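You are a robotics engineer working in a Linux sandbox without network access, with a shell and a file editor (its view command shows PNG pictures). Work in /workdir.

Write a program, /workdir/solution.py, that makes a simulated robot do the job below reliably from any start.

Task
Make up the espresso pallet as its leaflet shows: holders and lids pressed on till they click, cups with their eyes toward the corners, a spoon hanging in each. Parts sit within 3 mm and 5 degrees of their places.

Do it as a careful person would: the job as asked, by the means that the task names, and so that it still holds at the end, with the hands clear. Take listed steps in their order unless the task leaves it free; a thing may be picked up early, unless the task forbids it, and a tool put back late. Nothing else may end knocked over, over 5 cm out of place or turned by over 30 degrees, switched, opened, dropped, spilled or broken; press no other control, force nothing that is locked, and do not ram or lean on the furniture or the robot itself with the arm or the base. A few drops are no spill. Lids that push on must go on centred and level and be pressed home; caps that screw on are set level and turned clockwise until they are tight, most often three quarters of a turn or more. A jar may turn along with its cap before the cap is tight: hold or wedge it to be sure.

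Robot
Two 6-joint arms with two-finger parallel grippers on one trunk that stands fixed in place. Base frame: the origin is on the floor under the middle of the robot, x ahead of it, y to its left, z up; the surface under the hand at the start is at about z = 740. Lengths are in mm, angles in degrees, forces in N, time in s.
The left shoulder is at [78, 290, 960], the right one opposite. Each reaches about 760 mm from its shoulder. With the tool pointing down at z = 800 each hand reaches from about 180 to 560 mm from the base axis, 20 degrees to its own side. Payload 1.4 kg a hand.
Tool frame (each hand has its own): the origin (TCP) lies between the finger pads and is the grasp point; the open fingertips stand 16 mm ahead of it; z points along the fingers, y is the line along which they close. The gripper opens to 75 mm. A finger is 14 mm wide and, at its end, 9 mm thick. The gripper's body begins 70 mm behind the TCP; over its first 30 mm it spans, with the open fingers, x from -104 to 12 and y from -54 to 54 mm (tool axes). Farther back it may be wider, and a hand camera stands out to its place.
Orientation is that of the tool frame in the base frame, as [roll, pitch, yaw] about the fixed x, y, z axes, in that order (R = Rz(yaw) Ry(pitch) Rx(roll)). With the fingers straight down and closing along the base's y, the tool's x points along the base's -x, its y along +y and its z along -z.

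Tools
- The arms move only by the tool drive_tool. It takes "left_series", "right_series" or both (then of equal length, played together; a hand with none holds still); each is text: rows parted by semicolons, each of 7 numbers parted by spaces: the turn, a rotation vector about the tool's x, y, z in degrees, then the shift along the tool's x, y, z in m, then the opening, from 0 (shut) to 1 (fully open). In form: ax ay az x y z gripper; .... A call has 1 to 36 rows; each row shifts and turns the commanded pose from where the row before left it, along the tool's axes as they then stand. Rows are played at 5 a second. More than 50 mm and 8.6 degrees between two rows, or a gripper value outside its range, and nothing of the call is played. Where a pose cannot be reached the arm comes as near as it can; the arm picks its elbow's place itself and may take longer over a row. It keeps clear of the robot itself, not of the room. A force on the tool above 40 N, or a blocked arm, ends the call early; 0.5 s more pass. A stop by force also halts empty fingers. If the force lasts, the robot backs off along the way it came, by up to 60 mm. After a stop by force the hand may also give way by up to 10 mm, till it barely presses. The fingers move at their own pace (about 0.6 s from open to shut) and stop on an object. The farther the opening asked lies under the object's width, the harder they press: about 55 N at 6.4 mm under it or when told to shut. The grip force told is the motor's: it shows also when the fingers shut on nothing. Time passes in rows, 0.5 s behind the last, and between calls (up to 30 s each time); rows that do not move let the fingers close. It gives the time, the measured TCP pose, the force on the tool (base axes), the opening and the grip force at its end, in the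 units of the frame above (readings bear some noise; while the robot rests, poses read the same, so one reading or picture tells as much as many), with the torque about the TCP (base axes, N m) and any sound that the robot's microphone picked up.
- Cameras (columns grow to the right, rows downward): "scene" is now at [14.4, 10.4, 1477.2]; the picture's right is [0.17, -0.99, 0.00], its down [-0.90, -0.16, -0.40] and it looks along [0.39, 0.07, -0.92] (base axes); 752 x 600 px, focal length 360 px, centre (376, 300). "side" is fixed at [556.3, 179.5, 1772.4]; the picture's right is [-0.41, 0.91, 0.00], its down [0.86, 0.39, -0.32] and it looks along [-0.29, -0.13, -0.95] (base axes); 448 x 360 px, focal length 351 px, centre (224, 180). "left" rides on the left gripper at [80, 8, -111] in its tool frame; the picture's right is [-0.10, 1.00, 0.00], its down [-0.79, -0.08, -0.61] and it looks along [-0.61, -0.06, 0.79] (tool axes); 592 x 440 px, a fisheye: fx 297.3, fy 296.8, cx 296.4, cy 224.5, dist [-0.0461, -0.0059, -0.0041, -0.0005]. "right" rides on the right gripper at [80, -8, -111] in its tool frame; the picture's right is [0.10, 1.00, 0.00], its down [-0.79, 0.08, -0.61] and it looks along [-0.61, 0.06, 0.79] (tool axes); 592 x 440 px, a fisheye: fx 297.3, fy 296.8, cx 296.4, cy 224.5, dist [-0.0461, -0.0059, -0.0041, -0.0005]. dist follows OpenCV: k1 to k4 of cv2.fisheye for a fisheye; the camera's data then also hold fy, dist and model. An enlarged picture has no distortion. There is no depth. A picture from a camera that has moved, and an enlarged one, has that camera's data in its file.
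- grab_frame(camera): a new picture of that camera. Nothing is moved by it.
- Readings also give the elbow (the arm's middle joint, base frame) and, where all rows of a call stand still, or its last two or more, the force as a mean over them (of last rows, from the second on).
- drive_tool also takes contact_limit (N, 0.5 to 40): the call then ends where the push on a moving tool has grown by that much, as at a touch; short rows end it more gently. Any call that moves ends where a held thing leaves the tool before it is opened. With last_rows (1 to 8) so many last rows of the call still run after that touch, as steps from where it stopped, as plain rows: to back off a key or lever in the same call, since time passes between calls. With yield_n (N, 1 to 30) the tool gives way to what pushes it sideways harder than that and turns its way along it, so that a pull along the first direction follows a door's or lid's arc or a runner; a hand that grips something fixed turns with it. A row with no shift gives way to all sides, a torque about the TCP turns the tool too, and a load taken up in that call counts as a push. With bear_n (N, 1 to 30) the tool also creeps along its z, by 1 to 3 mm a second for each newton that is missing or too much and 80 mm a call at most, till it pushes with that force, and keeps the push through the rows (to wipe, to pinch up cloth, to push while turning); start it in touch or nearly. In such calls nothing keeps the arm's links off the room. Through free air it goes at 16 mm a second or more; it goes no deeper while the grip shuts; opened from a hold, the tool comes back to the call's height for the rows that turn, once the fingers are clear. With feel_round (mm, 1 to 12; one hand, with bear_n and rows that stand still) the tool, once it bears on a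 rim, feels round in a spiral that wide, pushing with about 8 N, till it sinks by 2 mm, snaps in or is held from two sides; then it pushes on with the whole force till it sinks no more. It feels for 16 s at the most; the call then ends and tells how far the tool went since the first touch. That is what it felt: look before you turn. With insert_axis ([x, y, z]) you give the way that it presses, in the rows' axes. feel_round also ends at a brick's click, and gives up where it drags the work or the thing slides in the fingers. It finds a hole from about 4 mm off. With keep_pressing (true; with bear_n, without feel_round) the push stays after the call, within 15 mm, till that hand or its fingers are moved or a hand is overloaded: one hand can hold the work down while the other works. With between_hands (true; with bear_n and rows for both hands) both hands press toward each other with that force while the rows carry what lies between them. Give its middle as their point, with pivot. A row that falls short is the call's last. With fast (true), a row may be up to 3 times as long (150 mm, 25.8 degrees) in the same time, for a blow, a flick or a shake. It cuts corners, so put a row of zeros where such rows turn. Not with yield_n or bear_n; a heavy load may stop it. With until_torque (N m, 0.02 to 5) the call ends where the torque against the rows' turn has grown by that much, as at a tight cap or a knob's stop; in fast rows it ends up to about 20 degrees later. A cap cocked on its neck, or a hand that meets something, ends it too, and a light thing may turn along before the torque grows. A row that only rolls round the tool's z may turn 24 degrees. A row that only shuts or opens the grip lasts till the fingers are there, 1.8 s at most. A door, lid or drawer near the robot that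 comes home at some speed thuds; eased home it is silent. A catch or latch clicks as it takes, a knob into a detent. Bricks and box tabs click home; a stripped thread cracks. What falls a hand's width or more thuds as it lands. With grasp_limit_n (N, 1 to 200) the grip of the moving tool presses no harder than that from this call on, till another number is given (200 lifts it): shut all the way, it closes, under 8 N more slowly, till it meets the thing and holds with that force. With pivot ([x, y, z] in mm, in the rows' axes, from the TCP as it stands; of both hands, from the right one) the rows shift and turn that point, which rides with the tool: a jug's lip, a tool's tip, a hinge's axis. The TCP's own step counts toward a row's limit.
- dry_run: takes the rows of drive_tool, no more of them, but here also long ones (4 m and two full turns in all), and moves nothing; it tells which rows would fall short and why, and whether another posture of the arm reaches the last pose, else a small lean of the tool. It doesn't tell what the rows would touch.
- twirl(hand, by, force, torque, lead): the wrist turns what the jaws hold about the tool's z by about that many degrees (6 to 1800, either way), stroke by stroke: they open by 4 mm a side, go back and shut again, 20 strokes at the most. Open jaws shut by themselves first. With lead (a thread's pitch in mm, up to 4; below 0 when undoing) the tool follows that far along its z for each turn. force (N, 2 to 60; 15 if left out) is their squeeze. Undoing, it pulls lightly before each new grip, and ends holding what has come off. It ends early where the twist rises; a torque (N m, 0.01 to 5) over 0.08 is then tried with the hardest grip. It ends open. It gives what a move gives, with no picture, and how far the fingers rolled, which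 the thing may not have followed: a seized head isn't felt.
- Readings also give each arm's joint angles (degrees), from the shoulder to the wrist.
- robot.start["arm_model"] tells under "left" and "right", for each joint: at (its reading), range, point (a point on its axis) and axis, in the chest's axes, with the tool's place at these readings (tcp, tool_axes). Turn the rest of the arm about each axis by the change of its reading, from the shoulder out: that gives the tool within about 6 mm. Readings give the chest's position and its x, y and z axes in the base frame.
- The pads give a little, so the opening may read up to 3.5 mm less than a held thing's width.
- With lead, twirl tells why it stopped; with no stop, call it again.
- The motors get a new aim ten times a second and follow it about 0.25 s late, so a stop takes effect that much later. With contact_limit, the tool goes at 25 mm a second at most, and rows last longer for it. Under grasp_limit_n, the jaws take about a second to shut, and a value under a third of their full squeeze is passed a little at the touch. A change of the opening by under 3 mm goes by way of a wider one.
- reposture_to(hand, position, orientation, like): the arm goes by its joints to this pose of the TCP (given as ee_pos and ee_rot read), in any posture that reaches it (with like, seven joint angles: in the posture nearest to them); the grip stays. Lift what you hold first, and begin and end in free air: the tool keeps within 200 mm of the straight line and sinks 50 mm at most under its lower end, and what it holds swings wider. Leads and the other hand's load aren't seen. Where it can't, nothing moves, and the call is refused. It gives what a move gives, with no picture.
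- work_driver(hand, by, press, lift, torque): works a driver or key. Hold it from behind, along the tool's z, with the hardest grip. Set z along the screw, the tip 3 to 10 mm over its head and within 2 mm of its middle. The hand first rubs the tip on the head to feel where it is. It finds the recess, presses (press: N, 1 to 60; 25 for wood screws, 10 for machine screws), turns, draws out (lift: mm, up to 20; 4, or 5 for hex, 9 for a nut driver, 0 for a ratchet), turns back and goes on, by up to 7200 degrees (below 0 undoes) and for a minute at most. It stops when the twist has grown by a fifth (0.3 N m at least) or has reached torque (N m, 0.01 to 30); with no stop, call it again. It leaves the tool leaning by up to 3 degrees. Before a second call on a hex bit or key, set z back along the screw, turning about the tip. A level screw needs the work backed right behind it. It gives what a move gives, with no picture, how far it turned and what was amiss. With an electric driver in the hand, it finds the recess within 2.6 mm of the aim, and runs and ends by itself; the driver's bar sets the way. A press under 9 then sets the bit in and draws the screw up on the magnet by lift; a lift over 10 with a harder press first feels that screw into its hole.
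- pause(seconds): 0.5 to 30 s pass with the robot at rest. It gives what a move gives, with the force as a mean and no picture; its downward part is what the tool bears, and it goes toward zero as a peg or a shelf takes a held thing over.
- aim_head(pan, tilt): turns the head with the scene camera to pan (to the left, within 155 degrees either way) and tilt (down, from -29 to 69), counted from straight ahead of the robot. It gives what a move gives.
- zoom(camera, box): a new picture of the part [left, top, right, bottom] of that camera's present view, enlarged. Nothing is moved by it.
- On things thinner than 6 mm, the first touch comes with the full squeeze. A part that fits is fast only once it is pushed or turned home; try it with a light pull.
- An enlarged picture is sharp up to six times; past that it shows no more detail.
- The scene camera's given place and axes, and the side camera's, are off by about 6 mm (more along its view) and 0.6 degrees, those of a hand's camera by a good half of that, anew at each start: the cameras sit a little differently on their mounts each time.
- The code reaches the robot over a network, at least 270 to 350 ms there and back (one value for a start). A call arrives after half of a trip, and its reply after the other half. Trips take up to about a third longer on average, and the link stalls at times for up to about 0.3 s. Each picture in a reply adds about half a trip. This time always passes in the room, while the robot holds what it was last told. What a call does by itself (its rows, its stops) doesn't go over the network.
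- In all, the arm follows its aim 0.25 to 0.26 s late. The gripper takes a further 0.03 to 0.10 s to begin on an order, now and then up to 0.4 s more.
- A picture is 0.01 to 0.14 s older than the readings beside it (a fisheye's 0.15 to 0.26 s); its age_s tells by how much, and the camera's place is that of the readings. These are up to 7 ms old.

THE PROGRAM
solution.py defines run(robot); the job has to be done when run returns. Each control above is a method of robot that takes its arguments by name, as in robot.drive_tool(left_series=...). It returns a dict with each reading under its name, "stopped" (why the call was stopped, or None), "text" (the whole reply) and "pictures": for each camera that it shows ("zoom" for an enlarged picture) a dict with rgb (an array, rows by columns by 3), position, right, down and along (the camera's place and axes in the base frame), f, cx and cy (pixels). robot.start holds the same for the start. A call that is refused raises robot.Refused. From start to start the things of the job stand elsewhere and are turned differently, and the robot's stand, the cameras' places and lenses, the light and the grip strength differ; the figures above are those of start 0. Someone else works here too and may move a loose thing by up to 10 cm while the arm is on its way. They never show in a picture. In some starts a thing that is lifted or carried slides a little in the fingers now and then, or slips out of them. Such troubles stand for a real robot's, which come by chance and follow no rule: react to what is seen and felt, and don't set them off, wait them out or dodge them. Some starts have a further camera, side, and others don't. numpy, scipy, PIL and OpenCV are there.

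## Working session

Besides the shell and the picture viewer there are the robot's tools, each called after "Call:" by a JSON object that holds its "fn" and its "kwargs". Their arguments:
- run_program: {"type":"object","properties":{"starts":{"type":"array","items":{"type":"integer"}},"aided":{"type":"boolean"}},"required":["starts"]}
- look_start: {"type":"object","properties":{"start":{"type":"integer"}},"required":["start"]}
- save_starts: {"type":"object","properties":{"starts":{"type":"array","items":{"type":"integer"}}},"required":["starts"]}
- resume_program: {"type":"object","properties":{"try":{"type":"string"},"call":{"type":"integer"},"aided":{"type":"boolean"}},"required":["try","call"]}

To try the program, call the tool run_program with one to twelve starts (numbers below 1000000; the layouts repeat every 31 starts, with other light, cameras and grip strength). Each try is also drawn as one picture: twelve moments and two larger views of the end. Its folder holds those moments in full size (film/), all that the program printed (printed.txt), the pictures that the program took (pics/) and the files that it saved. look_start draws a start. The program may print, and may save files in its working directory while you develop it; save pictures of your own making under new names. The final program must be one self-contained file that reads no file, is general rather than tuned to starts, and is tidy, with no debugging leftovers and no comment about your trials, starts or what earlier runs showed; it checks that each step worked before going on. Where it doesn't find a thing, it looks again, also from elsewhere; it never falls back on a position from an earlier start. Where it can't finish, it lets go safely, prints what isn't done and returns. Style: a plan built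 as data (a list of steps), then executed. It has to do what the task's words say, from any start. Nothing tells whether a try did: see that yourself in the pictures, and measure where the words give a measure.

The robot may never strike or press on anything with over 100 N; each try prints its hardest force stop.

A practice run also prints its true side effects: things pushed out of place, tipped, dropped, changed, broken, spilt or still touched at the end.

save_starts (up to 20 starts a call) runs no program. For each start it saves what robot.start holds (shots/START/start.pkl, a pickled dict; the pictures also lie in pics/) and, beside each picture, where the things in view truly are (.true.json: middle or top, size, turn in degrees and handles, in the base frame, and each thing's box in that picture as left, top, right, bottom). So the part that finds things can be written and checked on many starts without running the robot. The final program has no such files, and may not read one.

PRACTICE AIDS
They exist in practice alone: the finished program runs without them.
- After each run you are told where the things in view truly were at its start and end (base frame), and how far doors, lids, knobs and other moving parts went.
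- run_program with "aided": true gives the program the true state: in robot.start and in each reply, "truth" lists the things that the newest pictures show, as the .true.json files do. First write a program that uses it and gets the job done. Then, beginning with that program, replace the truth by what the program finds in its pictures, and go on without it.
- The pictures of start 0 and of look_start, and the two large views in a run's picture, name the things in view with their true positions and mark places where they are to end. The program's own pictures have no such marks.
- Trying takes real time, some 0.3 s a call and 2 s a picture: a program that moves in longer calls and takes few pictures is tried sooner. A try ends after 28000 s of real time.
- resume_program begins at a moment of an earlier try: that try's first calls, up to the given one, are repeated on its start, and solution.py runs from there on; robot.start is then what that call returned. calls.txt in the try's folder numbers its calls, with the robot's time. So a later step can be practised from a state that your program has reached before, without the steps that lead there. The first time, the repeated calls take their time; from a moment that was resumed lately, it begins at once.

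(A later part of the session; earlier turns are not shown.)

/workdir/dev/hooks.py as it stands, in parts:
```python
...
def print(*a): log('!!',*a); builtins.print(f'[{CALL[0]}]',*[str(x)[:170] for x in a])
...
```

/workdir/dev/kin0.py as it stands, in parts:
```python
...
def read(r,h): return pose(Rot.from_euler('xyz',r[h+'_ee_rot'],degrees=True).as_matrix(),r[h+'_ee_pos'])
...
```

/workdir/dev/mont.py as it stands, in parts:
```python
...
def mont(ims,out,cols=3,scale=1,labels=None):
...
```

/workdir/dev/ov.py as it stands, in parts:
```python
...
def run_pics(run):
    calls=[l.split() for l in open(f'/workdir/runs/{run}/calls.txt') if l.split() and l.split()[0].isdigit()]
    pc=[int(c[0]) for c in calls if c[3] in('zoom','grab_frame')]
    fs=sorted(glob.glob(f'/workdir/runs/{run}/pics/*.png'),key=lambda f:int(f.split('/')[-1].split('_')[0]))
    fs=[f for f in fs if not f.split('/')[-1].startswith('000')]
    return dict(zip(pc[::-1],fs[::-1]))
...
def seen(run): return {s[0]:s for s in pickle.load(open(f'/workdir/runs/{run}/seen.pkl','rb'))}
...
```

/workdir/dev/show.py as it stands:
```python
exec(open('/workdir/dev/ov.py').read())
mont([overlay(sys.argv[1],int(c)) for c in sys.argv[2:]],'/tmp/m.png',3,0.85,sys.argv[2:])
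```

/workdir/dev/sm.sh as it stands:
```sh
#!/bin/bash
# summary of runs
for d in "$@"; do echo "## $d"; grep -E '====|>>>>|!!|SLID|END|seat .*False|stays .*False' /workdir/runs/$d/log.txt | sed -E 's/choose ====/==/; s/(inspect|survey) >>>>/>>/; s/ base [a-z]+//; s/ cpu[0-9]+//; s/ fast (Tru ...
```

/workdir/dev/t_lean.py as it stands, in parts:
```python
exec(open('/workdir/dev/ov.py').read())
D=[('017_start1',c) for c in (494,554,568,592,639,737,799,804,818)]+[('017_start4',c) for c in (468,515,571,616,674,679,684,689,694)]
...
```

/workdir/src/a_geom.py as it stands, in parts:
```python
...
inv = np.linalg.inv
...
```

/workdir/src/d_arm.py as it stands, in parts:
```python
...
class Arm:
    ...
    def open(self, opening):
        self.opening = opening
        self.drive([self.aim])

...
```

```bash
cd /workdir; bash dev/sm.sh 019_start31 | cut -c1-150 | head -75
```

```text
## 019_start31
[88] >> holder [0. -0.1 -0.1 -0.1 -0.2 -0.1] az-112 truth [([282.0, 11.0, 780.0], -85.0, 0)] [-85.0] 0.93/165
[88] >> FAULT the plate is too near the robot 
[88] == shove right holder [284.9 7. ] h45 p8 -> [321.2 7. 767. ] H50 base None drop 0 cost 1.9 t216.5 
[105] >> holder [0.1 -0.1 -0.1 -0.2 -0.2 -2.2] az-113 truth [([319.0, 11.0, 780.0], -85.0, 0)] [-82.0] 0.94/167
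[140] >> holder [0.1 0.1 -0.2 -0.2 0.2 0.2] az-148 truth [([308.0, 96.0, 780.0], 98.0, 0)] [-82.0] 0.92/157
[171] seat holder False n10 
[189] seat holder False n11 
[207] seat holder False n11 
[208] !!  holder at corner 4: the holder does not go home.
[248] >> holder [-0. 0. 0.2 0.1 0.4 -0. ] az-166 truth [([234.0, 0.0, 780.0], -83.0, 0)] [-82.0] 0.95/197
[286] seat holder False n12 
[307] seat holder False n13 
[330] seat holder False n16 
[331] !!  holder at corner 3: the holder does not go home.
[345] !!  holder at corner 3: the right arm was stopped: out of reach.
[384] seat holder False n12 
[403] seat holder False n12 
[421] seat holder False n11 
[422] !!  holder at corner 3: the holder does not go home.
[425] sight_load holder w53.8 t25.4 d[0. -0.7 2.9 -0.1 -25.7 -0. ] SLID 0.62/23 0.16/5 0.16/5 0.44/51
[438] == move left holder [194.5 -239.6] h0 p-24 -> [221.4 84.8 767. ] H0 drop 0 cost 6.1 t754.2 
[469] >> holder [0.1 0. -0.2 0.1 0.4 -0.1] az160 truth [([222.0, 86.0, 780.0], 97.0, 0)] [-82.0] 0.94/161
[484] sight_load cup w49.6 t0.3 d[0.1 0. 0.1 -0.8 0. -5.3] SLID 0.69/114 0.62/101 0.77/96 0.82/218
[501] >> cup [-0.5 0.3 0.1 0.2 0.4 -0.2] az-30 truth [([215.0, 90.0, 811.0], 142.0, 0)] [-82.0] 0.93/255
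[527] >> cup [-0.4 0.4 0.2 0.3 0.3 -0.1] az-35 truth [([229.0, -6.0, 811.0], -128.0, 0)] [-82.0] 0.88/241
[558] >> cup [0.6 0.1 0.9 0.1 -0.3 -0.3] az-25 truth [([312.0, 105.0, 811.0], 52.0, 0)] [-82.0] 0.93/255
[559] == move left cup [208.1 204.7] h-15 p-0 -> [321.6 8.3 772. ] H-60 drop 0 cost 6.2 t995.0 
[590] >> cup [-0.5 0.2 0.7 -0.1 0.3 -0.1] az79 truth [([325.0, 8.0, 811.0], -38.0, 0)] [-82.0] 0.97/270
[624] >> lid [0.1 0.1 0.9 0.7 -0.6 0. ] az74 truth [([221.0, 87.0, 847.0], 143.0, 0)] [-82.0] 0.78/133
[661] >> lid [0.1 0.1 0. 0.2 0.3 0.2] az-98 truth [([234.0, 1.0, 847.0], -128.0, 0)] [-82.0] 1.00/167
[690] >> lid [-0. 0.3 0.8 -0.4 0.4 0.4] az104 truth [] [-82.0] 0.92/154
[718] >> lid [-0.1 -0.3 0.9 0.5 0.4 1.9] az-109 truth [([317.0, 13.0, 847.0], -37.0, 0)] [-82.0] 0.84/143
[723] == move right spoon [472.4 -189.3] h0 p24 -> [334.1 122.7 849. ] H0 drop -2 cost 6.0 t1279.9 
[789] >> spoon [-2.2 0.3 0.1 -0.9 -6.9 -0.3] az41 truth [([330.0, 126.0, 823.0], -129.0, 7)] [-82.0] 0.88/93
[790] == move left spoon [331.6 121. ] h0 p-0 -> [193.8 105.3 849.3] H180 drop 15 cost 12.8 t1391.8 
[835] >> spoon [-1.6 -0. -0.1 -0.5 -5.9 2.2] az-46 truth [([191.0, 110.0, 823.0], 145.0, 4)] [-82.0] 0.81/71
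[836] == move right spoon [477.7 -151.9] h0 p8 -> [211.1 -33.7 849.5] H180 drop -2 cost 4.5 t1463.3 
[890] >> spoon [1. 0.3 0.3 -3.3 1.4 1. ] az48 truth [([212.0, -30.0, 824.0], -125.0, 6)] [-82.0] 0.91/93
[890] == move right spoon [483.8 -114.4] h0 p24 -> [336.4 122.9 850.1] H-0 drop -2 cost 6.0 t1551.3 
[907] !!  spoon at corner 1: the spoon has left the fingers.
[931] == move left spoon [491.9 -76.2] h0 p31 -> [336.4 122.9 850.1] H-0 drop -2 cost 8.3 t1704.4 
[950] sight_load spoon w16.8 t25.6 d[1.6 1. 3.1 -1.9 -24.6 1.1] SLID 0.34/42 0.40/53 0.53/51 0.55/51
[954] sight_load spoon w16.8 t19.8 d[-0.4 -0.9 -6.9 -3.8 19.9 -0. ] SLID 0.66/67 0.40/49 0.65/64 0.77/92
[975] seat spoon False n15 
[977] !!  spoon at corner 1: the plate is not where it was.
[1009] == move left spoon [215.1 -32.1] h0 p-0 -> [334.6 122.4 850.2] H180 drop -2 cost 10.1 t1914.4 
[1033] !!  spoon at corner 1: the left arm was stopped: stopped in row 20 (left hand): the held thing left the tool; the commanded pose is now the mea
[1059] == move left spoon [193.9 103. ] h0 p-8 -> [334.7 118.3 850.2] H-0 drop 15 cost 13.9 t2094.5 
[1080] !!  spoon at corner 1: the cup is not as it was.
[1131] == move left spoon [192.1 105.9] h0 p-0 -> [332.2 121.1 850.2] H180 drop -2 cost 9.5 t2296.6 
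[1148] stays cup False 0.24/22
[1151] !!  spoon at corner 1: the spoon does not come out of the cup.
[1176] == move left spoon [191.4 103. ] h0 p-0 -> [333.8 118.4 850.2] H180 drop -2 cost 11.7 t2464.8 
[1199] !!  spoon at corner 1: the cup is not as it was.
[1257] == move left spoon [191.6 103.8] h0 p-0 -> [332.5 119.2 850.2] H180 drop -2 cost 14.6 t2685.1 
[1278] !!  spoon at corner 1: the cup is not as it was.
[1336] == move left spoon [192.9 104.8] h0 p-0 -> [333.5 119.8 850.2] H-0 drop 15 cost 16.0 t2905.2 
[1354] sight_load spoon w17.0 t20.4 d[-3.2 -3.1 -3.6 0.7 -24.6 0.1] SLID 0.49/43 0.60/33 0.43/9 0.62/34
[1357] !!  spoon at corner 1: the cup is not as it was.
[1372] !! s_time()>1100: raise RuntimeError('dev limit')
```

```bash
cd /workdir; bash dev/sm.sh 019_start2 | cut -c1-150 | tail -n +6 | head -60
```

```text
[163] >> FAULT the holder at corner 4 is turned by 13.0 degrees 
[192] >> cup [-0.3 -0.5 0.7 -0.3 0.4 -0.1] az-33 truth [([366.0, 63.0, 811.0], -135.0, 0)] [-90.0] 0.87/240
[224] >> cup [0.3 -0.6 0.3 -0.5 -0.2 0.2] az24 truth [([367.0, 160.0, 811.0], 135.0, 0)] [-90.0] 0.93/257
[260] >> cup [0.1 0.8 -0.2 0.4 0. -0.2] az-107 truth [([464.0, 62.0, 811.0], -45.0, 0)] [-90.0] 0.95/249
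[288] >> cup [0.4 -0. 1.1 -0.1 -0.3 0.2] az20 truth [([464.0, 159.0, 811.0], 45.0, 0)] [-90.0] 0.93/255
[327] >> lid [-0.2 0.1 0.2 0.5 0.6 -0. ] az-66 truth [([372.0, 68.0, 847.0], -136.0, 0)] [-90.0] 0.75/124
[360] >> lid [-0.1 0.1 0.1 -0.3 0.7 -0.8] az114 truth [([373.0, 154.0, 847.0], 135.0, 0)] [-90.0] 0.78/134
[378] sight_load lid w56.9 t0.6 d[2.3 -0. 4. 0.2 0.1 -0.2] SLID 0.35/29 1.00/66 0.98/65 0.83/113
[397] >> lid [0.1 -0. 0.1 -0.1 -0.5 0. ] az-129 truth [] [-90.0] 0.61/105
[415] sight_load lid w56.9 t0.2 d[-0.2 0. -0.1 -1.6 -0.2 -3.7] SLID 0.25/22 0.58/42 1.00/56 0.75/96
[433] >> lid [-0.1 -0. -0.1 -0.4 -0.4 0. ] az6 truth [([457.0, 153.0, 847.0], 44.0, 0)] [-90.0] 0.82/139
[433] == move left spoon [602.7 -29.2] h0 p45 -> [488.1 38.9 849.8] H0 drop 15 cost 14.3 t855.4 
[451] sight_load spoon w17.1 t10.3 d[-5.1 5.2 -9.1 -0.3 11.2 0. ] SLID 0.62/96 0.51/77 0.52/76 0.62/94
[455] sight_load spoon w17.1 t23.2 d[8.2 -4.8 4.6 -2.3 -22.7 2.6] SLID 0.46/65 0.42/65 0.46/66 0.78/108
[460] sight_load spoon w17.1 t2.7 d[-1.6 -0.3 2.1 -0.7 5.3 0.1] SLID 0.77/108 0.67/89 0.73/85 0.86/106
[462] !!  spoon at corner 2: the plate is not where it was.
[494] == move left spoon [605.1 -74.3] h0 p53 -> [486.9 37.6 849.9] H0 drop 29 cost 17.1 t1052.1 
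[542] !!  spoon at corner 2: the plate is not where it was.
[604] == move left spoon [605.2 -72.1] h0 p53 -> [486.7 37.8 849.9] H-0 drop 29 cost 17.1 t1298.4 
[650] !!  spoon at corner 2: the plate is not where it was.
[714] == move left spoon [603.4 -71. ] h0 p53 -> [350.8 179. 849.3] H-180 drop -2 cost 10.3 t1545.3 
[734] sight_load spoon w17.0 t3.5 d[-2.6 -0.2 1.4 0.5 4.5 -0.9] SLID 0.80/107 0.80/106 0.64/77 0.90/120
[775] >> spoon [-0.1 -0.5 0.4 2. -1.4 -2.3] az42 truth [([347.0, 182.0, 823.0], 132.0, 1)] [-90.0] 0.85/80
[775] == move right spoon [604.8 -109.9] h0 p53 -> [488.5 177.1 850.1] H-0 drop 29 cost 16.3 t1641.7 
[801] !!  spoon at corner 1: the cup is not as it was.
[863] == move right spoon [605.8 -141.2] h0 p38 -> [355.4 57.5 849.5] H180 drop -2 cost 7.5 t1861.1 
[883] sight_load spoon w16.7 t5.7 d[1. 0.5 -1.3 -0.7 -5.1 0.7] SLID 0.60/62 0.57/58 0.93/111 0.92/108
[926] >> spoon [-0.3 -0.2 -0.2 0. -0.3 -3.3] az46 truth [([346.0, 40.0, 823.0], -135.0, 1)] [-90.0] 0.93/87
[926] == move left spoon [347.9 39.4] h-180 p8 -> [483.7 179.1 850.1] H-0 drop -2 cost 6.6 t1947.8 
[984] >> spoon [-0.4 0.1 -0.5 -2.5 0.3 3.3] az42 truth [([483.0, 182.0, 823.0], 48.0, 2)] [-90.0] 0.87/87
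[984] == move right spoon [604.8 -102.4] h0 p38 -> [347.3 38.5 850.1] H180 drop -2 cost 7.8 t2042.8 
[1005] !!  spoon at corner 4: the right arm was stopped: stopped in row 26 (right hand): the held thing left the tool; the commanded pose is now the m
[1038] == move left spoon [348. 179.3] h0 p8 -> [347.3 38.5 850.1] H180 drop -2 cost 5.4 t2218.1 
[1106] >> spoon [-1.5 0.2 -0.2 -0.5 -5. 2.3] az-49 truth [([345.0, 40.0, 822.0], -134.0, 6)] [-90.0] 0.92/79
[1110] >> cup [-1.2 -0.2 0.5 -0.2 0.8 5. ] az-111 truth [([463.0, 63.0, 811.0], -40.0, 0)] [-90.0] 0.73/201
[1110] >> FAULT the cup at corner 2 is turned by 5.0 degrees 
[1130] >> cup [-0.6 0.9 0.2 0.7 0.3 0.2] az87 truth [([464.0, 62.0, 811.0], -45.0, 0)] [-90.0] 0.95/257
[1130] == move left spoon [347.2 34.8] h-180 p16 -> [487.5 36.7 849.4] H0 drop -2 cost 6.7 t2365.0 
[1199] >> spoon [1.3 0.7 0.3 -1.1 4. -4. ] az-46 truth [([486.0, 40.0, 824.0], -49.0, 4)] [-90.0] 0.92/110
[1199] >> FAULT the spoon at corner 2 is tilted by 4.1 degrees 
[1199] == move left spoon [486. 41.4] h-180 p16 -> [487.4 40.9 849.4] H0 drop -2 cost 7.1 t2473.6 
[1259] >> spoon [1.9 0.7 0.1 -1.2 6.1 0.4] az-43 truth [([484.0, 40.0, 824.0], -47.0, 7)] [-90.0] 0.95/117
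[1259] >> FAULT the spoon at corner 2 is tilted by 6.3 degrees 
[1259] == move left spoon [483.1 39.5] h-180 p16 -> [484.8 38.6 850. ] H-0 drop -2 cost 7.2 t2565.1 
[1318] >> spoon [0.2 -0.3 0.1 0.7 1.5 -2.9] az-48 truth [([486.0, 39.0, 823.0], -47.0, 0)] [-90.0] 0.95/112
[1322] >> cup [0.3 -0.8 0.9 -0.4 1.3 -1. ] az51 truth [([367.0, 160.0, 811.0], 134.0, 0)] [-90.0] 0.84/233
[1322] == move left spoon [486.7 177.3] h0 p-0 -> [351.4 178.8 849.4] H-180 drop -2 cost 8.0 t2671.9 
[1382] >> spoon [-1.8 0.1 -0.3 -0.6 -5.7 1.3] az41 truth [([346.0, 181.0, 823.0], 135.0, 5)] [-90.0] 0.93/84
[1382] >> FAULT the spoon at corner 3 is tilted by 5.7 degrees 
[1382] == move left spoon [350.9 177.6] h0 p8 -> [352.1 176.3 850. ] H-180 drop -2 cost 4.7 t2765.9 
[1435] >> spoon [1.7 -0.5 0.3 1.2 6. -0.3] az40 truth [([346.0, 182.0, 824.0], 135.0, 7)] [-90.0] 0.91/95
[1435] >> FAULT the spoon at corner 3 is tilted by 6.1 degrees 
[1435] == move left spoon [353. 174.7] h0 p16 -> [352.1 176.3 851.4] H-180 drop -2 cost 6.0 t2839.8 
[1487] >> spoon [2. -0.4 0.2 1.3 6.3 -0.2] az41 truth [([345.0, 180.0, 824.0], 137.0, 7)] [-90.0] 0.91/94
[1487] >> FAULT the spoon at corner 3 is tilted by 6.4 degrees 
[1487] == move left spoon [351.9 172.9] h0 p16 -> [350.7 174.6 852.1] H-180 drop -2 cost 6.1 t2912.2 
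[1541] >> spoon [1.7 -0.4 0.4 0.4 4.8 -0.4] az41 truth [([344.0, 179.0, 824.0], 138.0, 5)] [-90.0] 0.87/88
[1541] >> FAULT the spoon at corner 3 is tilted by 4.9 degrees 
[1544] >> cup [-0.8 1.8 2.3 0. -0.1 2.6] az85 truth [([462.0, 160.0, 811.0], 47.0, 0)] [-90.0] 0.94/273
[1544] >> FAULT the cup at corner 1 is turned by 2.6 degrees 
```

```bash
cd /workdir; for r in 019_start2 019_start31; do grep -E 'line_up|lower|bed |survey >>>> spoon|seat spoon' runs/$r/log.txt | awk -F'[][]' '$2>=720' | grep -B4 'survey' | grep -vE 'seat|^--' | sed -E 's/fast False//; s/\[-(90|82).0\].*//' | cut -c1-130; done
```

```text
[756] lower [-0.8 -0. 44.7 0.2 0.1 0.2] 
[764] lower [1.4 -0.8 9.1 0.1 0.5 0.2] 
[768] bed [2. 0.5 -0. 0.3 -0.9 -0.2] w 18.4 F 5.8
[775] survey >>>> spoon [-0.1 -0.5 0.4 2. -1.4 -2.3] az42  truth [([347.0, 182.0, 823.0], 132.0, 1)] 
[907] lower [-0.1 0.1 45.9 0. 0.1 0.1] 
[915] lower [0.9 -1.3 8.8 0.2 0. -0. ] 
[919] bed [1.7 -0.7 -1.7 -0.1 -0.6 0.1] w 18.8 F 2.6
[926] survey >>>> spoon [-0.3 -0.2 -0.2 0. -0.3 -3.3] az46  truth [([346.0, 40.0, 823.0], -135.0, 1)] 
[964] lower [-0.5 -0.8 46.3 -0.1 -0. 0.2] 
[972] lower [-1.7 -0.9 8.7 -0.2 0.1 0.2] 
[976] bed [-1. -0.8 -1. -0.2 0.1 0.2] w 18.5 F 1.9
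[984] survey >>>> spoon [-0.4 0.1 -0.5 -2.5 0.3 3.3] az42  truth [([483.0, 182.0, 823.0], 48.0, 2)] 
[1088] lower [-3.1 0.9 46.5 -0.1 0.8 0.1] 
[1096] lower [-1.9 -0.9 9.4 -0.4 1.2 1.7] 
[1100] bed [-3.6 -1.7 0.7 -0.3 1. -0.2] w 18.7 F 5.6
[1106] survey >>>> spoon [-1.5 0.2 -0.2 -0.5 -5. 2.3] az-49  truth [([345.0, 40.0, 822.0], -134.0, 6)] 
[1178] lower [0.2 0. 46.1 0.1 -0.2 -0.2] 
[1187] lower [-0.8 -0.3 8.7 0. -0.4 -0.1] 
[1191] bed [-1.8 -0.9 -0.8 -0. 0.7 0. ] w 18.3 F -0.1
[1199] survey >>>> spoon [1.3 0.7 0.3 -1.1 4. -4. ] az-46  truth [([486.0, 40.0, 824.0], -49.0, 4)] 
[1239] lower [-0.1 0.5 45.5 0.2 0. -0.1] 
[1248] lower [0.3 -0.4 8.7 0.2 0.2 -0.4] 
[1252] bed [-2.1 0.2 -2. -0.1 0.4 -0.1] w 18.4 F -0.1
[1259] survey >>>> spoon [1.9 0.7 0.1 -1.2 6.1 0.4] az-43  truth [([484.0, 40.0, 824.0], -47.0, 7)] 
[1299] lower [0.3 -0.6 45.8 -0. -0.1 0. ] 
[1307] lower [0.6 -0.4 8.9 0. -0.3 0.3] 
[1311] bed [-2.4 -1.3 -0.7 -0.3 0.6 0.1] w 18.3 F -0.8
[1318] survey >>>> spoon [0.2 -0.3 0.1 0.7 1.5 -2.9] az-48  truth [([486.0, 39.0, 823.0], -47.0, 0)] 
[1363] lower [0.1 0.3 46.3 -0. -0.1 -0.1] 
[1371] lower [1.6 -0.1 8.2 0. -0.3 -0.1] 
[1375] bed [0.3 1.3 0.5 0.2 0.2 -0. ] w 18.4 F 8.1
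[1382] survey >>>> spoon [-1.8 0.1 -0.3 -0.6 -5.7 1.3] az41  truth [([346.0, 181.0, 823.0], 135.0, 5)] 
[1416] lower [-0.5 0.7 46.5 0. -0. 0.1] 
[1424] lower [0.1 -1.1 8.3 0.2 -0.2 -0.1] 
[1428] bed [-3.1 -0.3 -1.4 -0.1 0.6 0. ] w 18.5 F 4.3
[1435] survey >>>> spoon [1.7 -0.5 0.3 1.2 6. -0.3] az40  truth [([346.0, 182.0, 824.0], 135.0, 7)] 
[1468] lower [0.1 -1.1 46.5 -0. 0.1 -0.1] 
[1476] lower [0.4 -1.8 8.4 0. 0.2 -0.4] 
[1480] bed [-1.3 0.2 -0.4 0.1 0.4 0.2] w 18.7 F 1.8
[1487] survey >>>> spoon [2. -0.4 0.2 1.3 6.3 -0.2] az41  truth [([345.0, 180.0, 824.0], 137.0, 7)] 
[1522] lower [0. -0.4 45.6 -0.3 0.3 0.1] 
[1530] lower [-0.1 -2. 8.8 -0.2 0.3 -0.3] 
[1534] bed [-1.6 -0.4 -1.4 0.2 0.4 0.2] w 18.7 F 6.2
[1541] survey >>>> spoon [1.7 -0.4 0.4 0.4 4.8 -0.4] az41  truth [([344.0, 179.0, 824.0], 138.0, 5)] 
[770] lower [-0.2 0.5 45. 0.2 -0.1 -0.1] 
[778] lower [-0.4 1.2 9.6 0.2 -0.1 -0.1] 
[782] bed [2.2 0.8 -1.2 -0.1 -0.7 0. ] w 18.0 F 0.7
[789] survey >>>> spoon [-2.2 0.3 0.1 -0.9 -6.9 -0.3] az41  truth [([330.0, 126.0, 823.0], -129.0, 7)] 
[813] line_up n8 (0, 0) [-0.2 -0.8 60.1 -0.1 -0. 0.1] 
[822] lower [0.5 -0.5 46.3 -0.1 -0. 0.1] 
[829] lower [0.4 -0.3 16.2 -0.2 -0.1 0.1] 
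[835] survey >>>> spoon [-1.6 -0. -0.1 -0.5 -5.9 2.2] az-46  truth [([191.0, 110.0, 823.0], 145.0, 4)] 
[872] lower [0.4 0.1 45.9 -0. 0.1 0. ] 
[880] lower [0.5 -0.7 8.7 -0.1 -0.2 0. ] 
[884] bed [-1.5 0.1 -1.1 0.1 0.5 0.4] w 18.3 F 4.0
[890] survey >>>> spoon [1. 0.3 0.3 -3.3 1.4 1. ] az48  truth [([212.0, -30.0, 824.0], -125.0, 6)] 
```

```bash
cd /workdir; awk -F'[][]' '($2>=1383 && $2<=1435)' runs/019_start2/log.txt | cut -c1-150 | grep -v 'refit plate'
```

```text
[1386] refit cup True [376.4 149.2 772. ] y133.3 t0.6 d[-0.1 0.2 0.6 -0.5] 0.61/59 0.90/44 0.62/170
[1387] refit spoon True [350. 176.9 849.6] y-45.4 t5.0 d[-0. 0.1 0.1 -0. ] 0.88/72 0.90/74
[1391] refit cup False [376.6 150.2 772. ] y133.4 t0.4 d[0. 0. 0. -0.] 0.48/30
[1392] refit spoon True [349.9 178. 849.5] y-45.2 t5.1 d[-0.1 -0. 0. 0.1] 0.92/78 0.92/78
[1394]  drive {'grasp_limit_n': 200} F [-1.1, -0.4, 2.5] z 860.8 w 16.6  
[1396] stays cup True 0.96/95
[1397] sight_load spoon w16.6 t5.0 d[-0.5 -0.1 -0.3 0. 0. -0. ] 0.96/87 0.98/89
[1401] refit cup True [376.7 150.9 772.5] y133.9 t0.7 d[0.2 0.4 0.5 0.7] 0.92/87 0.88/91 0.88/201
[1402] sight_load spoon w16.6 t0.5 d[0. 0. 0. -0. -0. 0.] 0.78/64 0.75/82 0.66/48 0.93/85
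[1405] refit cup True [377.6 150.8 771.5] y134.1 t1.2 d[0.1 0.1 0.1 0.2] 0.86/71 0.90/88 0.83/170
[1406] sight_load spoon w16.6 t0.7 d[-0. 0. 0. 0. -0. -0.] 0.68/26 0.80/40 0.69/31 0.71/65
[1407] line_up n8 (0, 0) [-0.5 0.4 59.7 -0.1 0.2 0.1] 
[1416] lower [-0.5 0.7 46.5 0. -0. 0.1] 
[1418] refit cup True [377.6 151.6 771.9] y134.2 t1.0 d[-0.2 -0.1 0.1 -0.1] 0.87/75 0.93/69 0.91/159
[1419] sight_load spoon w16.6 t1.2 d[-0. 0. 0. -0. -0.1 -0. ] 0.80/40 0.70/26 0.69/70 0.94/61
[1424] lower [0.1 -1.1 8.3 0.2 -0.2 -0.1] 
[1426]  drive {'grasp_limit_n': 1} F [1.1, -0.7, 0.3] z 863.5 w 18.5  
[1428] bed [-3.1 -0.3 -1.4 -0.1 0.6 0. ] w 18.5 F 4.3
[1428] seat spoon True n21 
[1434] refit cup True [378.8 149.9 773.3] y135.0 t0.4 d[0. -0.1 0.2 0.2] 0.73/95 0.88/56 0.77/227
[1435] refit spoon True [353.1 174.2 850.9] y-45.3 t6.2 d[0.9 -1.6 0.3 -0.3] 0.59/53 0.49/50 0.91/95
[1435] survey >>>> spoon [1.7 -0.5 0.3 1.2 6. -0.3] az40 fast False truth [([346.0, 182.0, 824.0], 135.0, 7)] [-90.0] 0.91/95
[1435] inspect >>>> FAULT the spoon at corner 3 is tilted by 6.1 degrees 
[1435] choose ==== move left spoon [353. 174.7] h0 p16 -> [352.1 176.3 851.4] H-180 base cup drop -2 cost 6.0 t2839.8 cpu436 
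```

```bash
cd /workdir; export OMP_NUM_THREADS=1 OPENBLAS_NUM_THREADS=1; awk -F'[][]' '($2>=434 && $2<=470)' runs/019_start2/log.txt | cut -c1-150; timeout 200 python3 dev/show.py 019_start2 447 451 453 455 460 462
```

```text
[438] refit rack True [606.2 -92.2 746.2] y1.4 t1.1 d[2.9 -6. 6.2 0.7] 0.89/573 0.89/572 0.90/578
[439] refit spoon True [603.9 -34.5 820.5] y1.3 t1.0 d[0.2 -0.1 -0.2 -0.1] 0.97/111 0.97/111
[441] refit rack True [606.2 -92.6 748.1] y1.5 t1.3 d[0. -0.3 1.9 0.1] 0.89/567 0.89/568 0.89/566
[442] refit spoon True [603.6 -34.7 822.4] y1.6 t1.2 d[-0. 0. 0. 0.2] 0.99/117 1.00/118
[444] refit rack True [605.6 -93.3 748. ] y1.4 t1.4 d[-0.6 -0.7 -0.1 -0.1] 0.89/621 0.89/624
[445] refit spoon True [602.8 -35.4 822.6] y1.5 t1.2 d[-0.1 -0. 0.2 -0. ] 0.99/125 0.99/125
[447] settle n2 miss [1. -0.9 1.8 -0.1 -0.3 0.2] 
[448]  drive {'grasp_limit_n': 200} F [4.9, -3.2, 0.9] z 834.8 w 17.1  
[450] stays rack True 0.82/322
[451] sight_load spoon w17.1 t10.3 d[-5.1 5.2 -9.1 -0.3 11.2 0. ] SLID 0.62/96 0.51/77 0.52/76 0.62/94
[453] refit plate True [422. 101.9 769.4] y0.3 t1.1 d[2.2 -7.4 2.4 1. ] 0.98/106 0.89/97 0.72/116
[454] refit cup True [465.8 59.1 775.9] y-45.6 t1.4 d[0. -0. 0.1 -0. ] 0.99/70 0.00/0 0.70/86
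[455] sight_load spoon w17.1 t23.2 d[8.2 -4.8 4.6 -2.3 -22.7 2.6] SLID 0.46/65 0.42/65 0.46/66 0.78/108
[458] refit plate True [422.4 102.5 771.3] y0.0 t1.0 d[0.4 0.6 1.9 -0.2] 0.45/93 0.39/107
[459] refit cup True [466. 59.5 775.6] y-45.9 t0.7 d[-0.1 0.1 0.1 -0. ] 0.61/76 0.00/0 0.46/87
[460] sight_load spoon w17.1 t2.7 d[-1.6 -0.3 2.1 -0.7 5.3 0.1] SLID 0.77/108 0.67/89 0.73/85 0.86/106
[462] refit plate False [422.4 102.5 771.3] y0.0 t1.0 d[0. 0. 0. 0.] 0.26/49
[462] line_up n10 (0, 0) [7.4 0.9 62.8 0.5 -1.8 -0.2] 
[462] !! Trouble with the spoon at corner 2: the plate is not where it was.
[465]  drive {'contact_limit': 7.0} F [1.0, -1.8, -0.9] z 826.8 w 17.1 row 14 the force on the tool  Traceback (most recent call last):
  File "/workdir/dev/show.py", line 2, in <module>
    mont([overlay(sys.argv[1],int(c)) for c in sys.argv[2:]],'/tmp/m.png',3,0.85,sys.argv[2:])
          ~~~~~~~^^^^^^^^^^^^^^^^^^^^
  File "<string>", line 15, in overlay
  File "<string>", line 13, in pic_of
KeyError: 447
```

View /tmp/m.png

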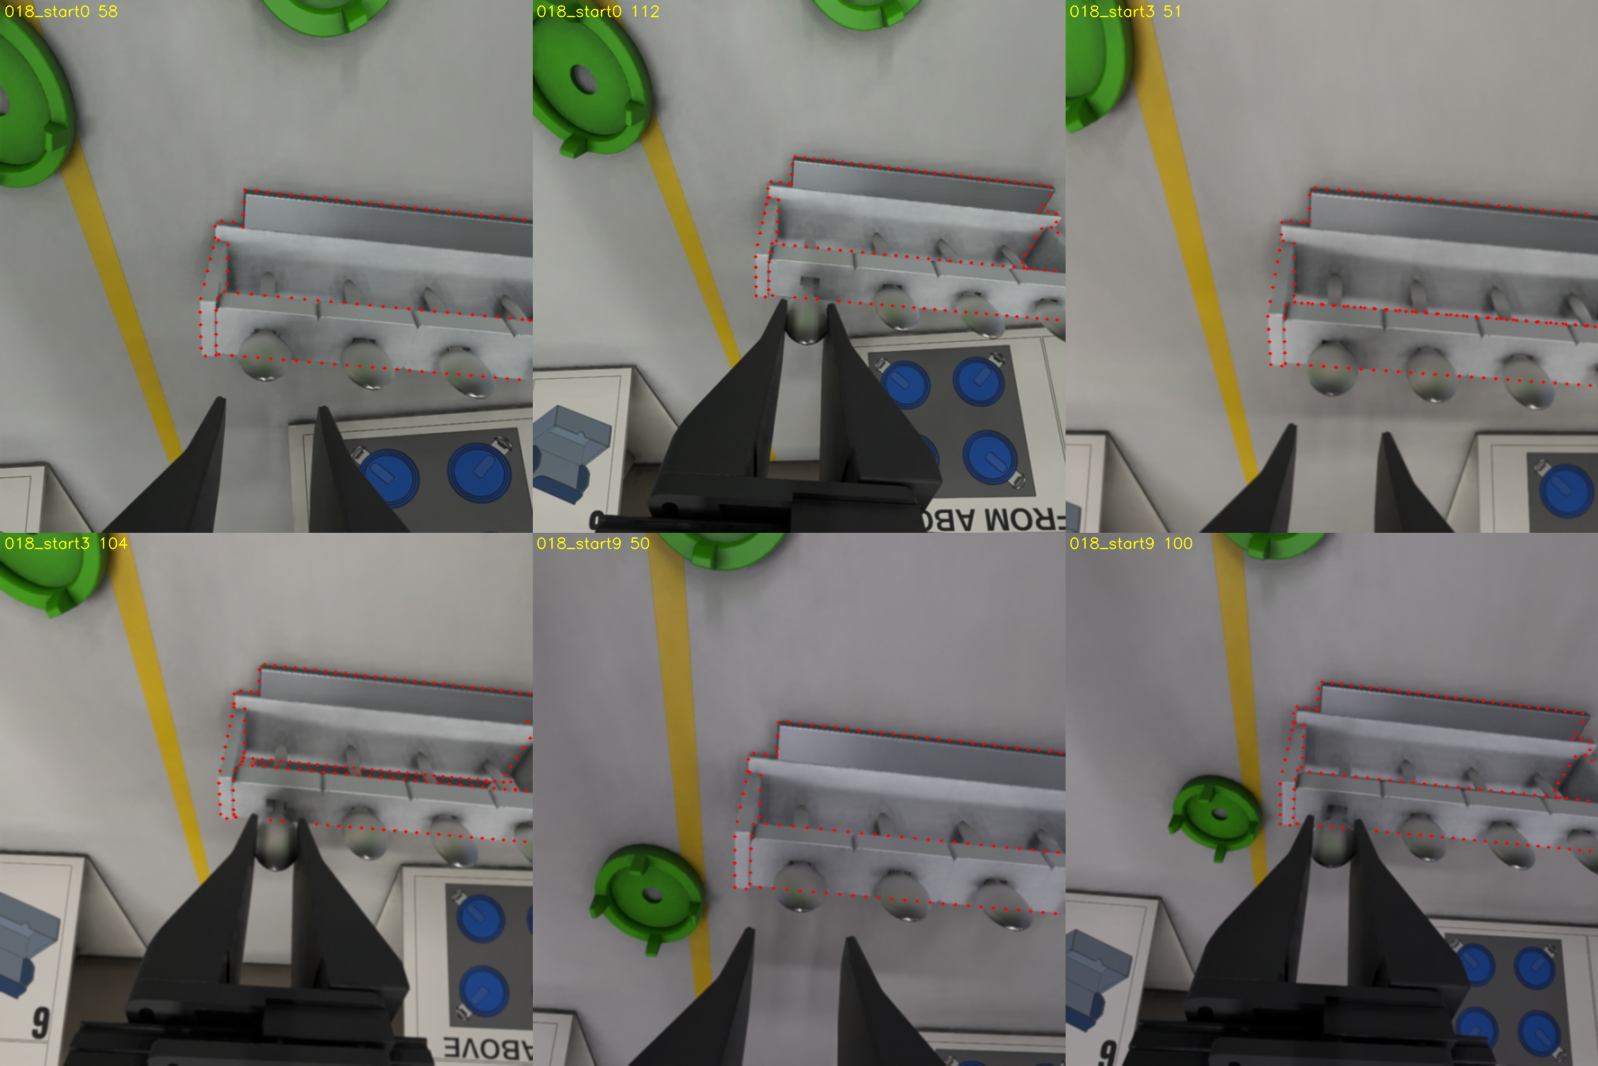

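```bash
cd /workdir; export OMP_NUM_THREADS=1 OPENBLAS_NUM_THREADS=1; timeout 200 python3 dev/show.py 019_start2 451 453 455 458 460 462
```

```text
(no output)
```

View /tmp/m.png

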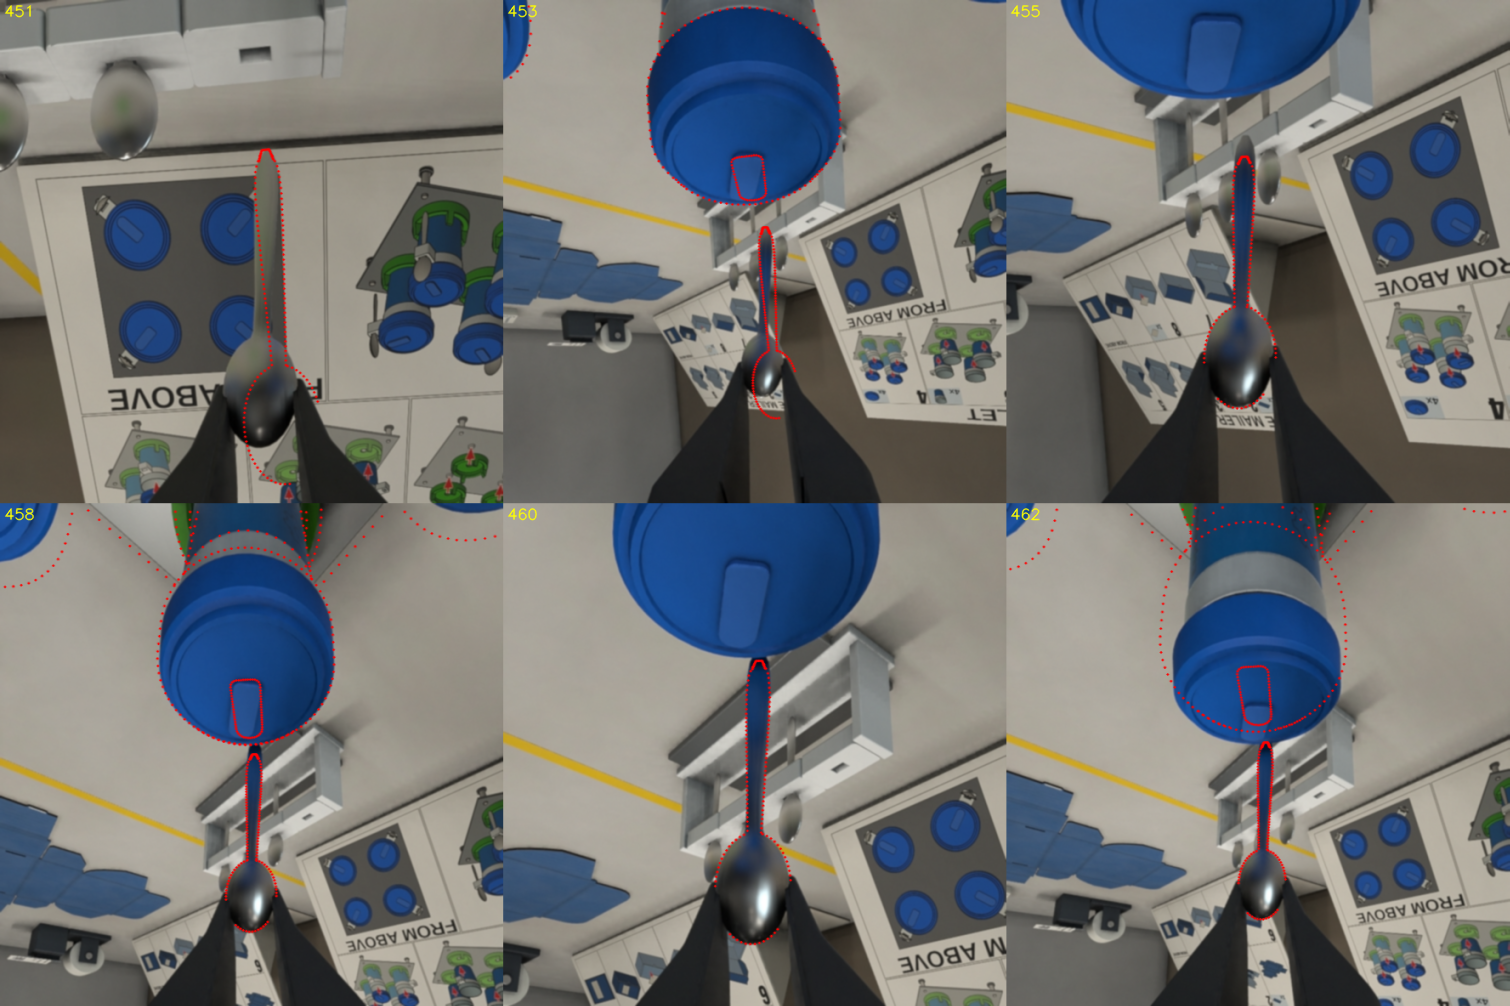

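```bash
cd /workdir; export OMP_NUM_THREADS=1 OPENBLAS_NUM_THREADS=1; awk -F'[][]' '($2>=985 && $2<=1006)' runs/019_start2/log.txt | cut -c1-190|grep -v 'refit rack'; echo;  awk -F'[][]' '($2>=891 && $2<=908) || ($2>=940 && $2<=978)|| ($2>=1020 && $2<=1034)' runs/019_start31/log.txt | cut -c1-190 | grep -v 'refit rack'
```

```text
[991] refit spoon True [603.8 -103.7 813.9] y3.5 t0.8 d[0. -1. -0.1 0. ] 0.54/61 0.60/68
[995] refit spoon True [605.2 -100.8 814.4] y3.5 t2.5 d[-0.1 1.3 -0. 0.1] 0.55/61 0.79/86
[999] refit spoon True [605.7 -101.4 814. ] y3.4 t2.8 d[0.4 -0.1 0.1 0.1] 0.91/108 0.88/104
[1001]  drive {'grasp_limit_n': 200} F [3.3, 1.3, 0.8] z 808.1 w 16.8  
[1003] stays rack True 0.86/185
[1004] sight_load spoon w16.8 t2.7 d[-0.1 0.5 0.1 -0.2 -0.6 0.2] 0.93/114 0.67/77 0.62/66 0.93/114
[1005]  drive  F [-1.2, -2.3, -2.6] z 921.5 w 0.0 row 26 the held thing left the tool; the commanded pose is now the measured one 
[1005] !! Trouble with the spoon at corner 4: the right arm was stopped: stopped in row 26 (right hand): the held thing left the tool; the commanded pose is now the measured one.

[895] refit spoon True [485.8 -115.6 814.7] y-11.9 t0.7 d[-0.1 -0. -0. -0. ] 0.87/80 0.85/78
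[898] refit spoon True [485. -114.9 814.2] y-11.7 t0.7 d[-0.1 0. -0. 0.1] 0.79/71 0.80/72
[902] refit spoon True [483.2 -113. 814. ] y-11.4 t1.0 d[-0.1 -0.1 -0.1 0.1] 0.91/88 0.93/90
[904] settle n2 miss [-0.8 0.5 -1.3 -0.2 0.3 0.1] 
[905]  drive {'grasp_limit_n': 200} F [2.2, 1.1, 0.2] z 833.5 w 16.8  
[907] stays rack True 0.84/223
[907] sight_load spoon EXC w0.0 t1.1 d[0. 0. 0. -0. 0. -0.] 
[907] !! Trouble with the spoon at corner 1: the spoon has left the fingers.
[940] refit spoon True [491.8 -79.3 820.5] y-11.5 t1.4 d[0.4 -0. 0. -0.1] 0.82/80 0.80/78
[945] refit spoon True [491.8 -80.1 819.9] y-11.5 t1.2 d[-0.2 -0.1 -0.1 0. ] 0.87/94 0.88/95
[947]  drive {'grasp_limit_n': 200} F [1.0, -0.8, 1.4] z 825.6 w 16.8  
[949] stays rack True 0.90/132
[950] sight_load spoon w16.8 t25.6 d[1.6 1. 3.1 -1.9 -24.6 1.1] SLID 0.34/42 0.40/53 0.53/51 0.55/51
[952] refit plate True [274.1 45.3 768.2] y7.1 t0.8 d[-1.7 -0.2 1.2 0.1] 0.77/193 0.77/192 0.67/295
[953] refit cup True [311.5 94.1 773. ] y50.3 t0.7 d[0. 0. 0.1 -0.6] 0.96/89 0.60/35 0.65/157
[954] sight_load spoon w16.8 t19.8 d[-0.4 -0.9 -6.9 -3.8 19.9 -0. ] SLID 0.66/67 0.40/49 0.65/64 0.77/92
[957] refit plate True [275.4 43.7 768.9] y8.0 t0.7 d[1.3 -1.6 0.6 0.9] 0.87/194 0.85/292
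[958] refit cup True [312.1 93.2 773.8] y51.2 t0.5 d[0.1 0.1 -0. 0. ] 0.95/106 0.00/0 0.89/174
[959] sight_load spoon w16.8 t1.1 d[-0. -0. 0. 0. 0. -0.] 0.94/92 0.77/78 0.81/93 0.95/91
[960] line_up n9 (0, 0) [-0.4 -0. 59.6 -0. -0. -0.1] 
[973] lower [9.8 -4.2 46.6 -0.7 -2.2 0.6] 
[974] refit plate True [275.8 45. 767.3] y7.4 t0.4 d[0.4 1.2 -1.5 -0.6] 0.42/94 0.39/127
[975] refit cup False [313. 94. 772.8] y50.6 t0.2 d[0. 0. 0. 0.] 0.31/41
[975] seat spoon False n15 
[977] refit plate False [275.8 45. 767.3] y7.4 t0.4 d[0. 0. 0. 0.] 0.36/65 0.37/67
[977] line_up n1 (0, 0) [9.3 -3.3 62.1 -0.9 -1.8 1.2] 
[977] !! Trouble with the spoon at corner 1: the plate is not where it was.
[1020] refit cup True [237.4 -6.7 775.7] y-127.5 t1.3 d[-0. 0.4 0.1 0.1] 0.81/75 0.81/50 0.60/160
[1021] refit spoon True [215. -33.8 853.7] y54.0 t5.9 d[0. -0.7 -0. 0.1] 0.79/56 0.82/59
[1023] refit plate True [274. 41.1 768.3] y7.1 t1.6 d[0.2 -0.2 -0.2 0. ] 0.74/306 0.65/508
[1024] refit cup False [237.6 -6.9 775.4] y-127.5 t1.3 d[0. 0. 0. -0.] 0.50/31
[1025] refit spoon True [214.9 -33.9 853.4] y53.9 t6.0 d[-0. 0.1 0.1 -0. ] 0.91/69 0.89/68
[1027] settle n2 miss [-1.5 0.5 1.7 -0.2 0.3 0. ] 
[1028]  drive {'grasp_limit_n': 200} F [-1.7, 2.9, 5.5] z 863.2 w 17.3  
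[1030] stays cup True 0.93/74
[1031] sight_load spoon w17.3 t7.5 d[1.8 -0.1 0.9 0.7 1.3 -0.1] 0.71/36 0.82/75 0.52/35 0.95/81
[1033]  drive  F [-0.2, 2.2, -0.3] z 965.0 w 0.0 row 20 the held thing left the tool; the commanded pose is now the measured one 
[1033] !! Trouble with the spoon at corner 1: the left arm was stopped: stopped in row 20 (left hand): the held thing left the tool; the commanded pose is now the measured one.
```

```bash
cd /workdir; export OMP_NUM_THREADS=1 OPENBLAS_NUM_THREADS=1; grep -c 'move.*spoon\|==== .*spoon' runs/01[5-9]*/log.txt; grep -H 'left the' runs/0*/log.txt | grep '!!' | cut -c1-140; cat > /tmp/a.py <<'E'
exec(open('/workdir/dev/ov.py').read())
np.set_printoptions(precision=1,suppress=True)
for run in sorted(glob.glob('/workdir/runs/01[79]*')):
    run=run.split('/')[-1]
    try: S=seen(run)
    except Exception as e: print(run,e); continue
    last=None; out=[]
    for c,s in sorted(S.items()):
        if s[2]=='load spoon' and last=='spoon':
            o=inv(s[3])@s[7]; o0=inv(s[3])@s[6]; out.append(f'{c}:{o0[[0,2],3]}{o[[0,2],3]}p{math.degrees(math.asin(o[0,2])):.0f}w{s[4]}')
        last=s[2]
    print(run,' '.join(out).replace('[ ','[').replace('  ',' '))
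E
timeout 200 python3 /tmp/a.py
```

```text
runs/017_start0/log.txt:0
runs/017_start1/log.txt:7
runs/017_start4/log.txt:5
runs/017_start5/log.txt:0
runs/018_start0/log.txt:0
runs/018_start1/log.txt:0
runs/018_start3/log.txt:0
runs/018_start9/log.txt:0
runs/019_start11/log.txt:0
runs/019_start2/log.txt:16
runs/019_start31/log.txt:11
runs/019_start36/log.txt:0
runs/019_start2/log.txt:[1005] !! Trouble with the spoon at corner 4: the right arm was stopped: stopped in row 26 (right hand): the held th
runs/019_start31/log.txt:[907] !! Trouble with the spoon at corner 1: the spoon has left the fingers.
runs/019_start31/log.txt:[1033] !! Trouble with the spoon at corner 1: the left arm was stopped: stopped in row 20 (left hand): the held thi
017_start0 
017_start1 463:[0.9 10.4][0.1 10.1]p-49w17.2 511:[0.4 10.2][0.2 9.7]p-16w16.6 606:[-0.1 10.2][-0.2 9.6]p0w16.6 658:[-0. 10.2][-0.9 9.6]p-45w17.0 758:[-0.4 10.5][0.4 9.7]p-16w16.4
017_start4 436:[1.2 10.8][1. 10.5]p-44w16.9 485:[0.4 10.9][-1. 12.]p-49w17.2 536:[0.3 11.3][0.9 10.7]p-37w16.8 585:[-0.3 10.6][0.2 10.9]p-7w17.0 637:[-0.2 10.7][0.1 10.4]p-38w16.8
017_start5 
019_start11 
019_start2 451:[6.6 12.5][1.3 3.4]p-57w17.1 513:[4.4 11.6][4.4 10.8]p-52w17.2 623:[5.1 11.7][3.5 12. ]p-55w17.0 734:[-2.2 10.7][-4.8 12.1]p-58w17.0 797:[4.6 12.5][5. 12.7]p-50w17.4 883:[-2.8 12. ][-1.8 10.6]p-33w16.7 942:[3. 11.4][2.3 10.4]p-7w16.6 1004:[-3.1 11.3][-3.2 11.4]p-37w16.8 1059:[-2.2 10.9][-2.3 10.8]p-8w16.6 1152:[3.7 11.8][2.4 11. ]p-16w16.8 1215:[3.3 11.9][2.5 11.7]p-15w16.9 1275:[2.9 11.1][2.2 11.3]p-15w16.7 1345:[-2.7 12.3][-2. 11.6]p-0w16.4 1397:[-2.4 12.1][-2.9 11.8]p-8w16.6 1449:[-1.7 11.3][-2.3 11. ]p-15w16.8 1502:[-3. 11.6][-3.4 11.4]p-16w16.4
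019_start31 742:[4.1 11.9][3.7 11.5]p-24w16.5 804:[2.7 11.7][2.8 11.6]p-0w16.6 854:[-2.7 10.3][-3.  9.9]p-8w16.7 907:[2.2 11. ][2.2 11. ]p-24w0.0 950:[4.2 12.6][5.7 15.8]p-6w16.8 1031:[-3.5 13.9][-1.7 14.7]p-1w17.3 1077:[-2.7 12.5][-2.9 12.2]p8w16.7 1195:[-3.7 10.8][-2.9 11.5]p-0w16.8 1275:[-2.8 12.4][-3.3 12.3]p-0w16.5 1354:[-2.9 12.7][-6.2 9.1]p24w17.0
019_start36 
```

```bash
cd /workdir; export OMP_NUM_THREADS=1 OPENBLAS_NUM_THREADS=1; cat > /tmp/a.py <<'E'
exec(open('/workdir/dev/ov.py').read())
for run in ('019_start2','019_start31'):
    S=seen(run); got=set()
    for c,s in sorted(S.items()):
        for t in s[9]:
            if 'spoon' in t['name'] and t['centre'][2]<765:
                k=(t['name'],round(t['centre'][0]/15),round(t['centre'][1]/15))
                if k not in got: got.add(k); print(run,c,t)
E
timeout 200 python3 /tmp/a.py | cut -c1-250; python3 - <<'E'
import sys; exec(open('/workdir/dev/ov.py').read())
from PIL import Image
fs=[run_pics('019_start31')[c] for c in (902,907)]+[run_pics('019_start2')[c] for c in (1004,)]+[run_pics('019_start31')[c] for c in (950,974,1031)]
mont([cv2.resize(np.array(Image.open(f).convert('RGB')),(592,592)) for f in fs],'/tmp/m.png',3,0.85,['902','907','2:1004','950','974','1031'])
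E
```

```text
019_start2 500 {'name': 'mocha spoon', 'centre': [386.0, -113.0, 743.0], 'size': [5.0, 20.0, 82.0], 'yaw': -52.0, 'tilt': 91, 'foot_top_z': [740.0, 746.0]}
019_start2 1043 {'name': 'mocha spoon', 'centre': [473.0, -77.0, 741.0], 'size': [5.0, 20.0, 82.0], 'yaw': -8.0, 'tilt': 87, 'foot_top_z': [735.0, 748.0]}
019_start31 936 {'name': 'mocha spoon', 'centre': [386.0, -72.0, 743.0], 'size': [5.0, 20.0, 82.0], 'yaw': 180.0, 'tilt': 91, 'foot_top_z': [740.0, 746.0]}
019_start31 1015 {'name': 'mocha spoon', 'centre': [486.0, 78.0, 743.0], 'size': [5.0, 20.0, 82.0], 'yaw': -13.0, 'tilt': 91, 'foot_top_z': [740.0, 746.0]}
019_start31 1062 {'name': 'mocha spoon', 'centre': [161.0, 220.0, 743.0], 'size': [5.0, 20.0, 82.0], 'yaw': -4.0, 'tilt': 91, 'foot_top_z': [740.0, 746.0]}
```

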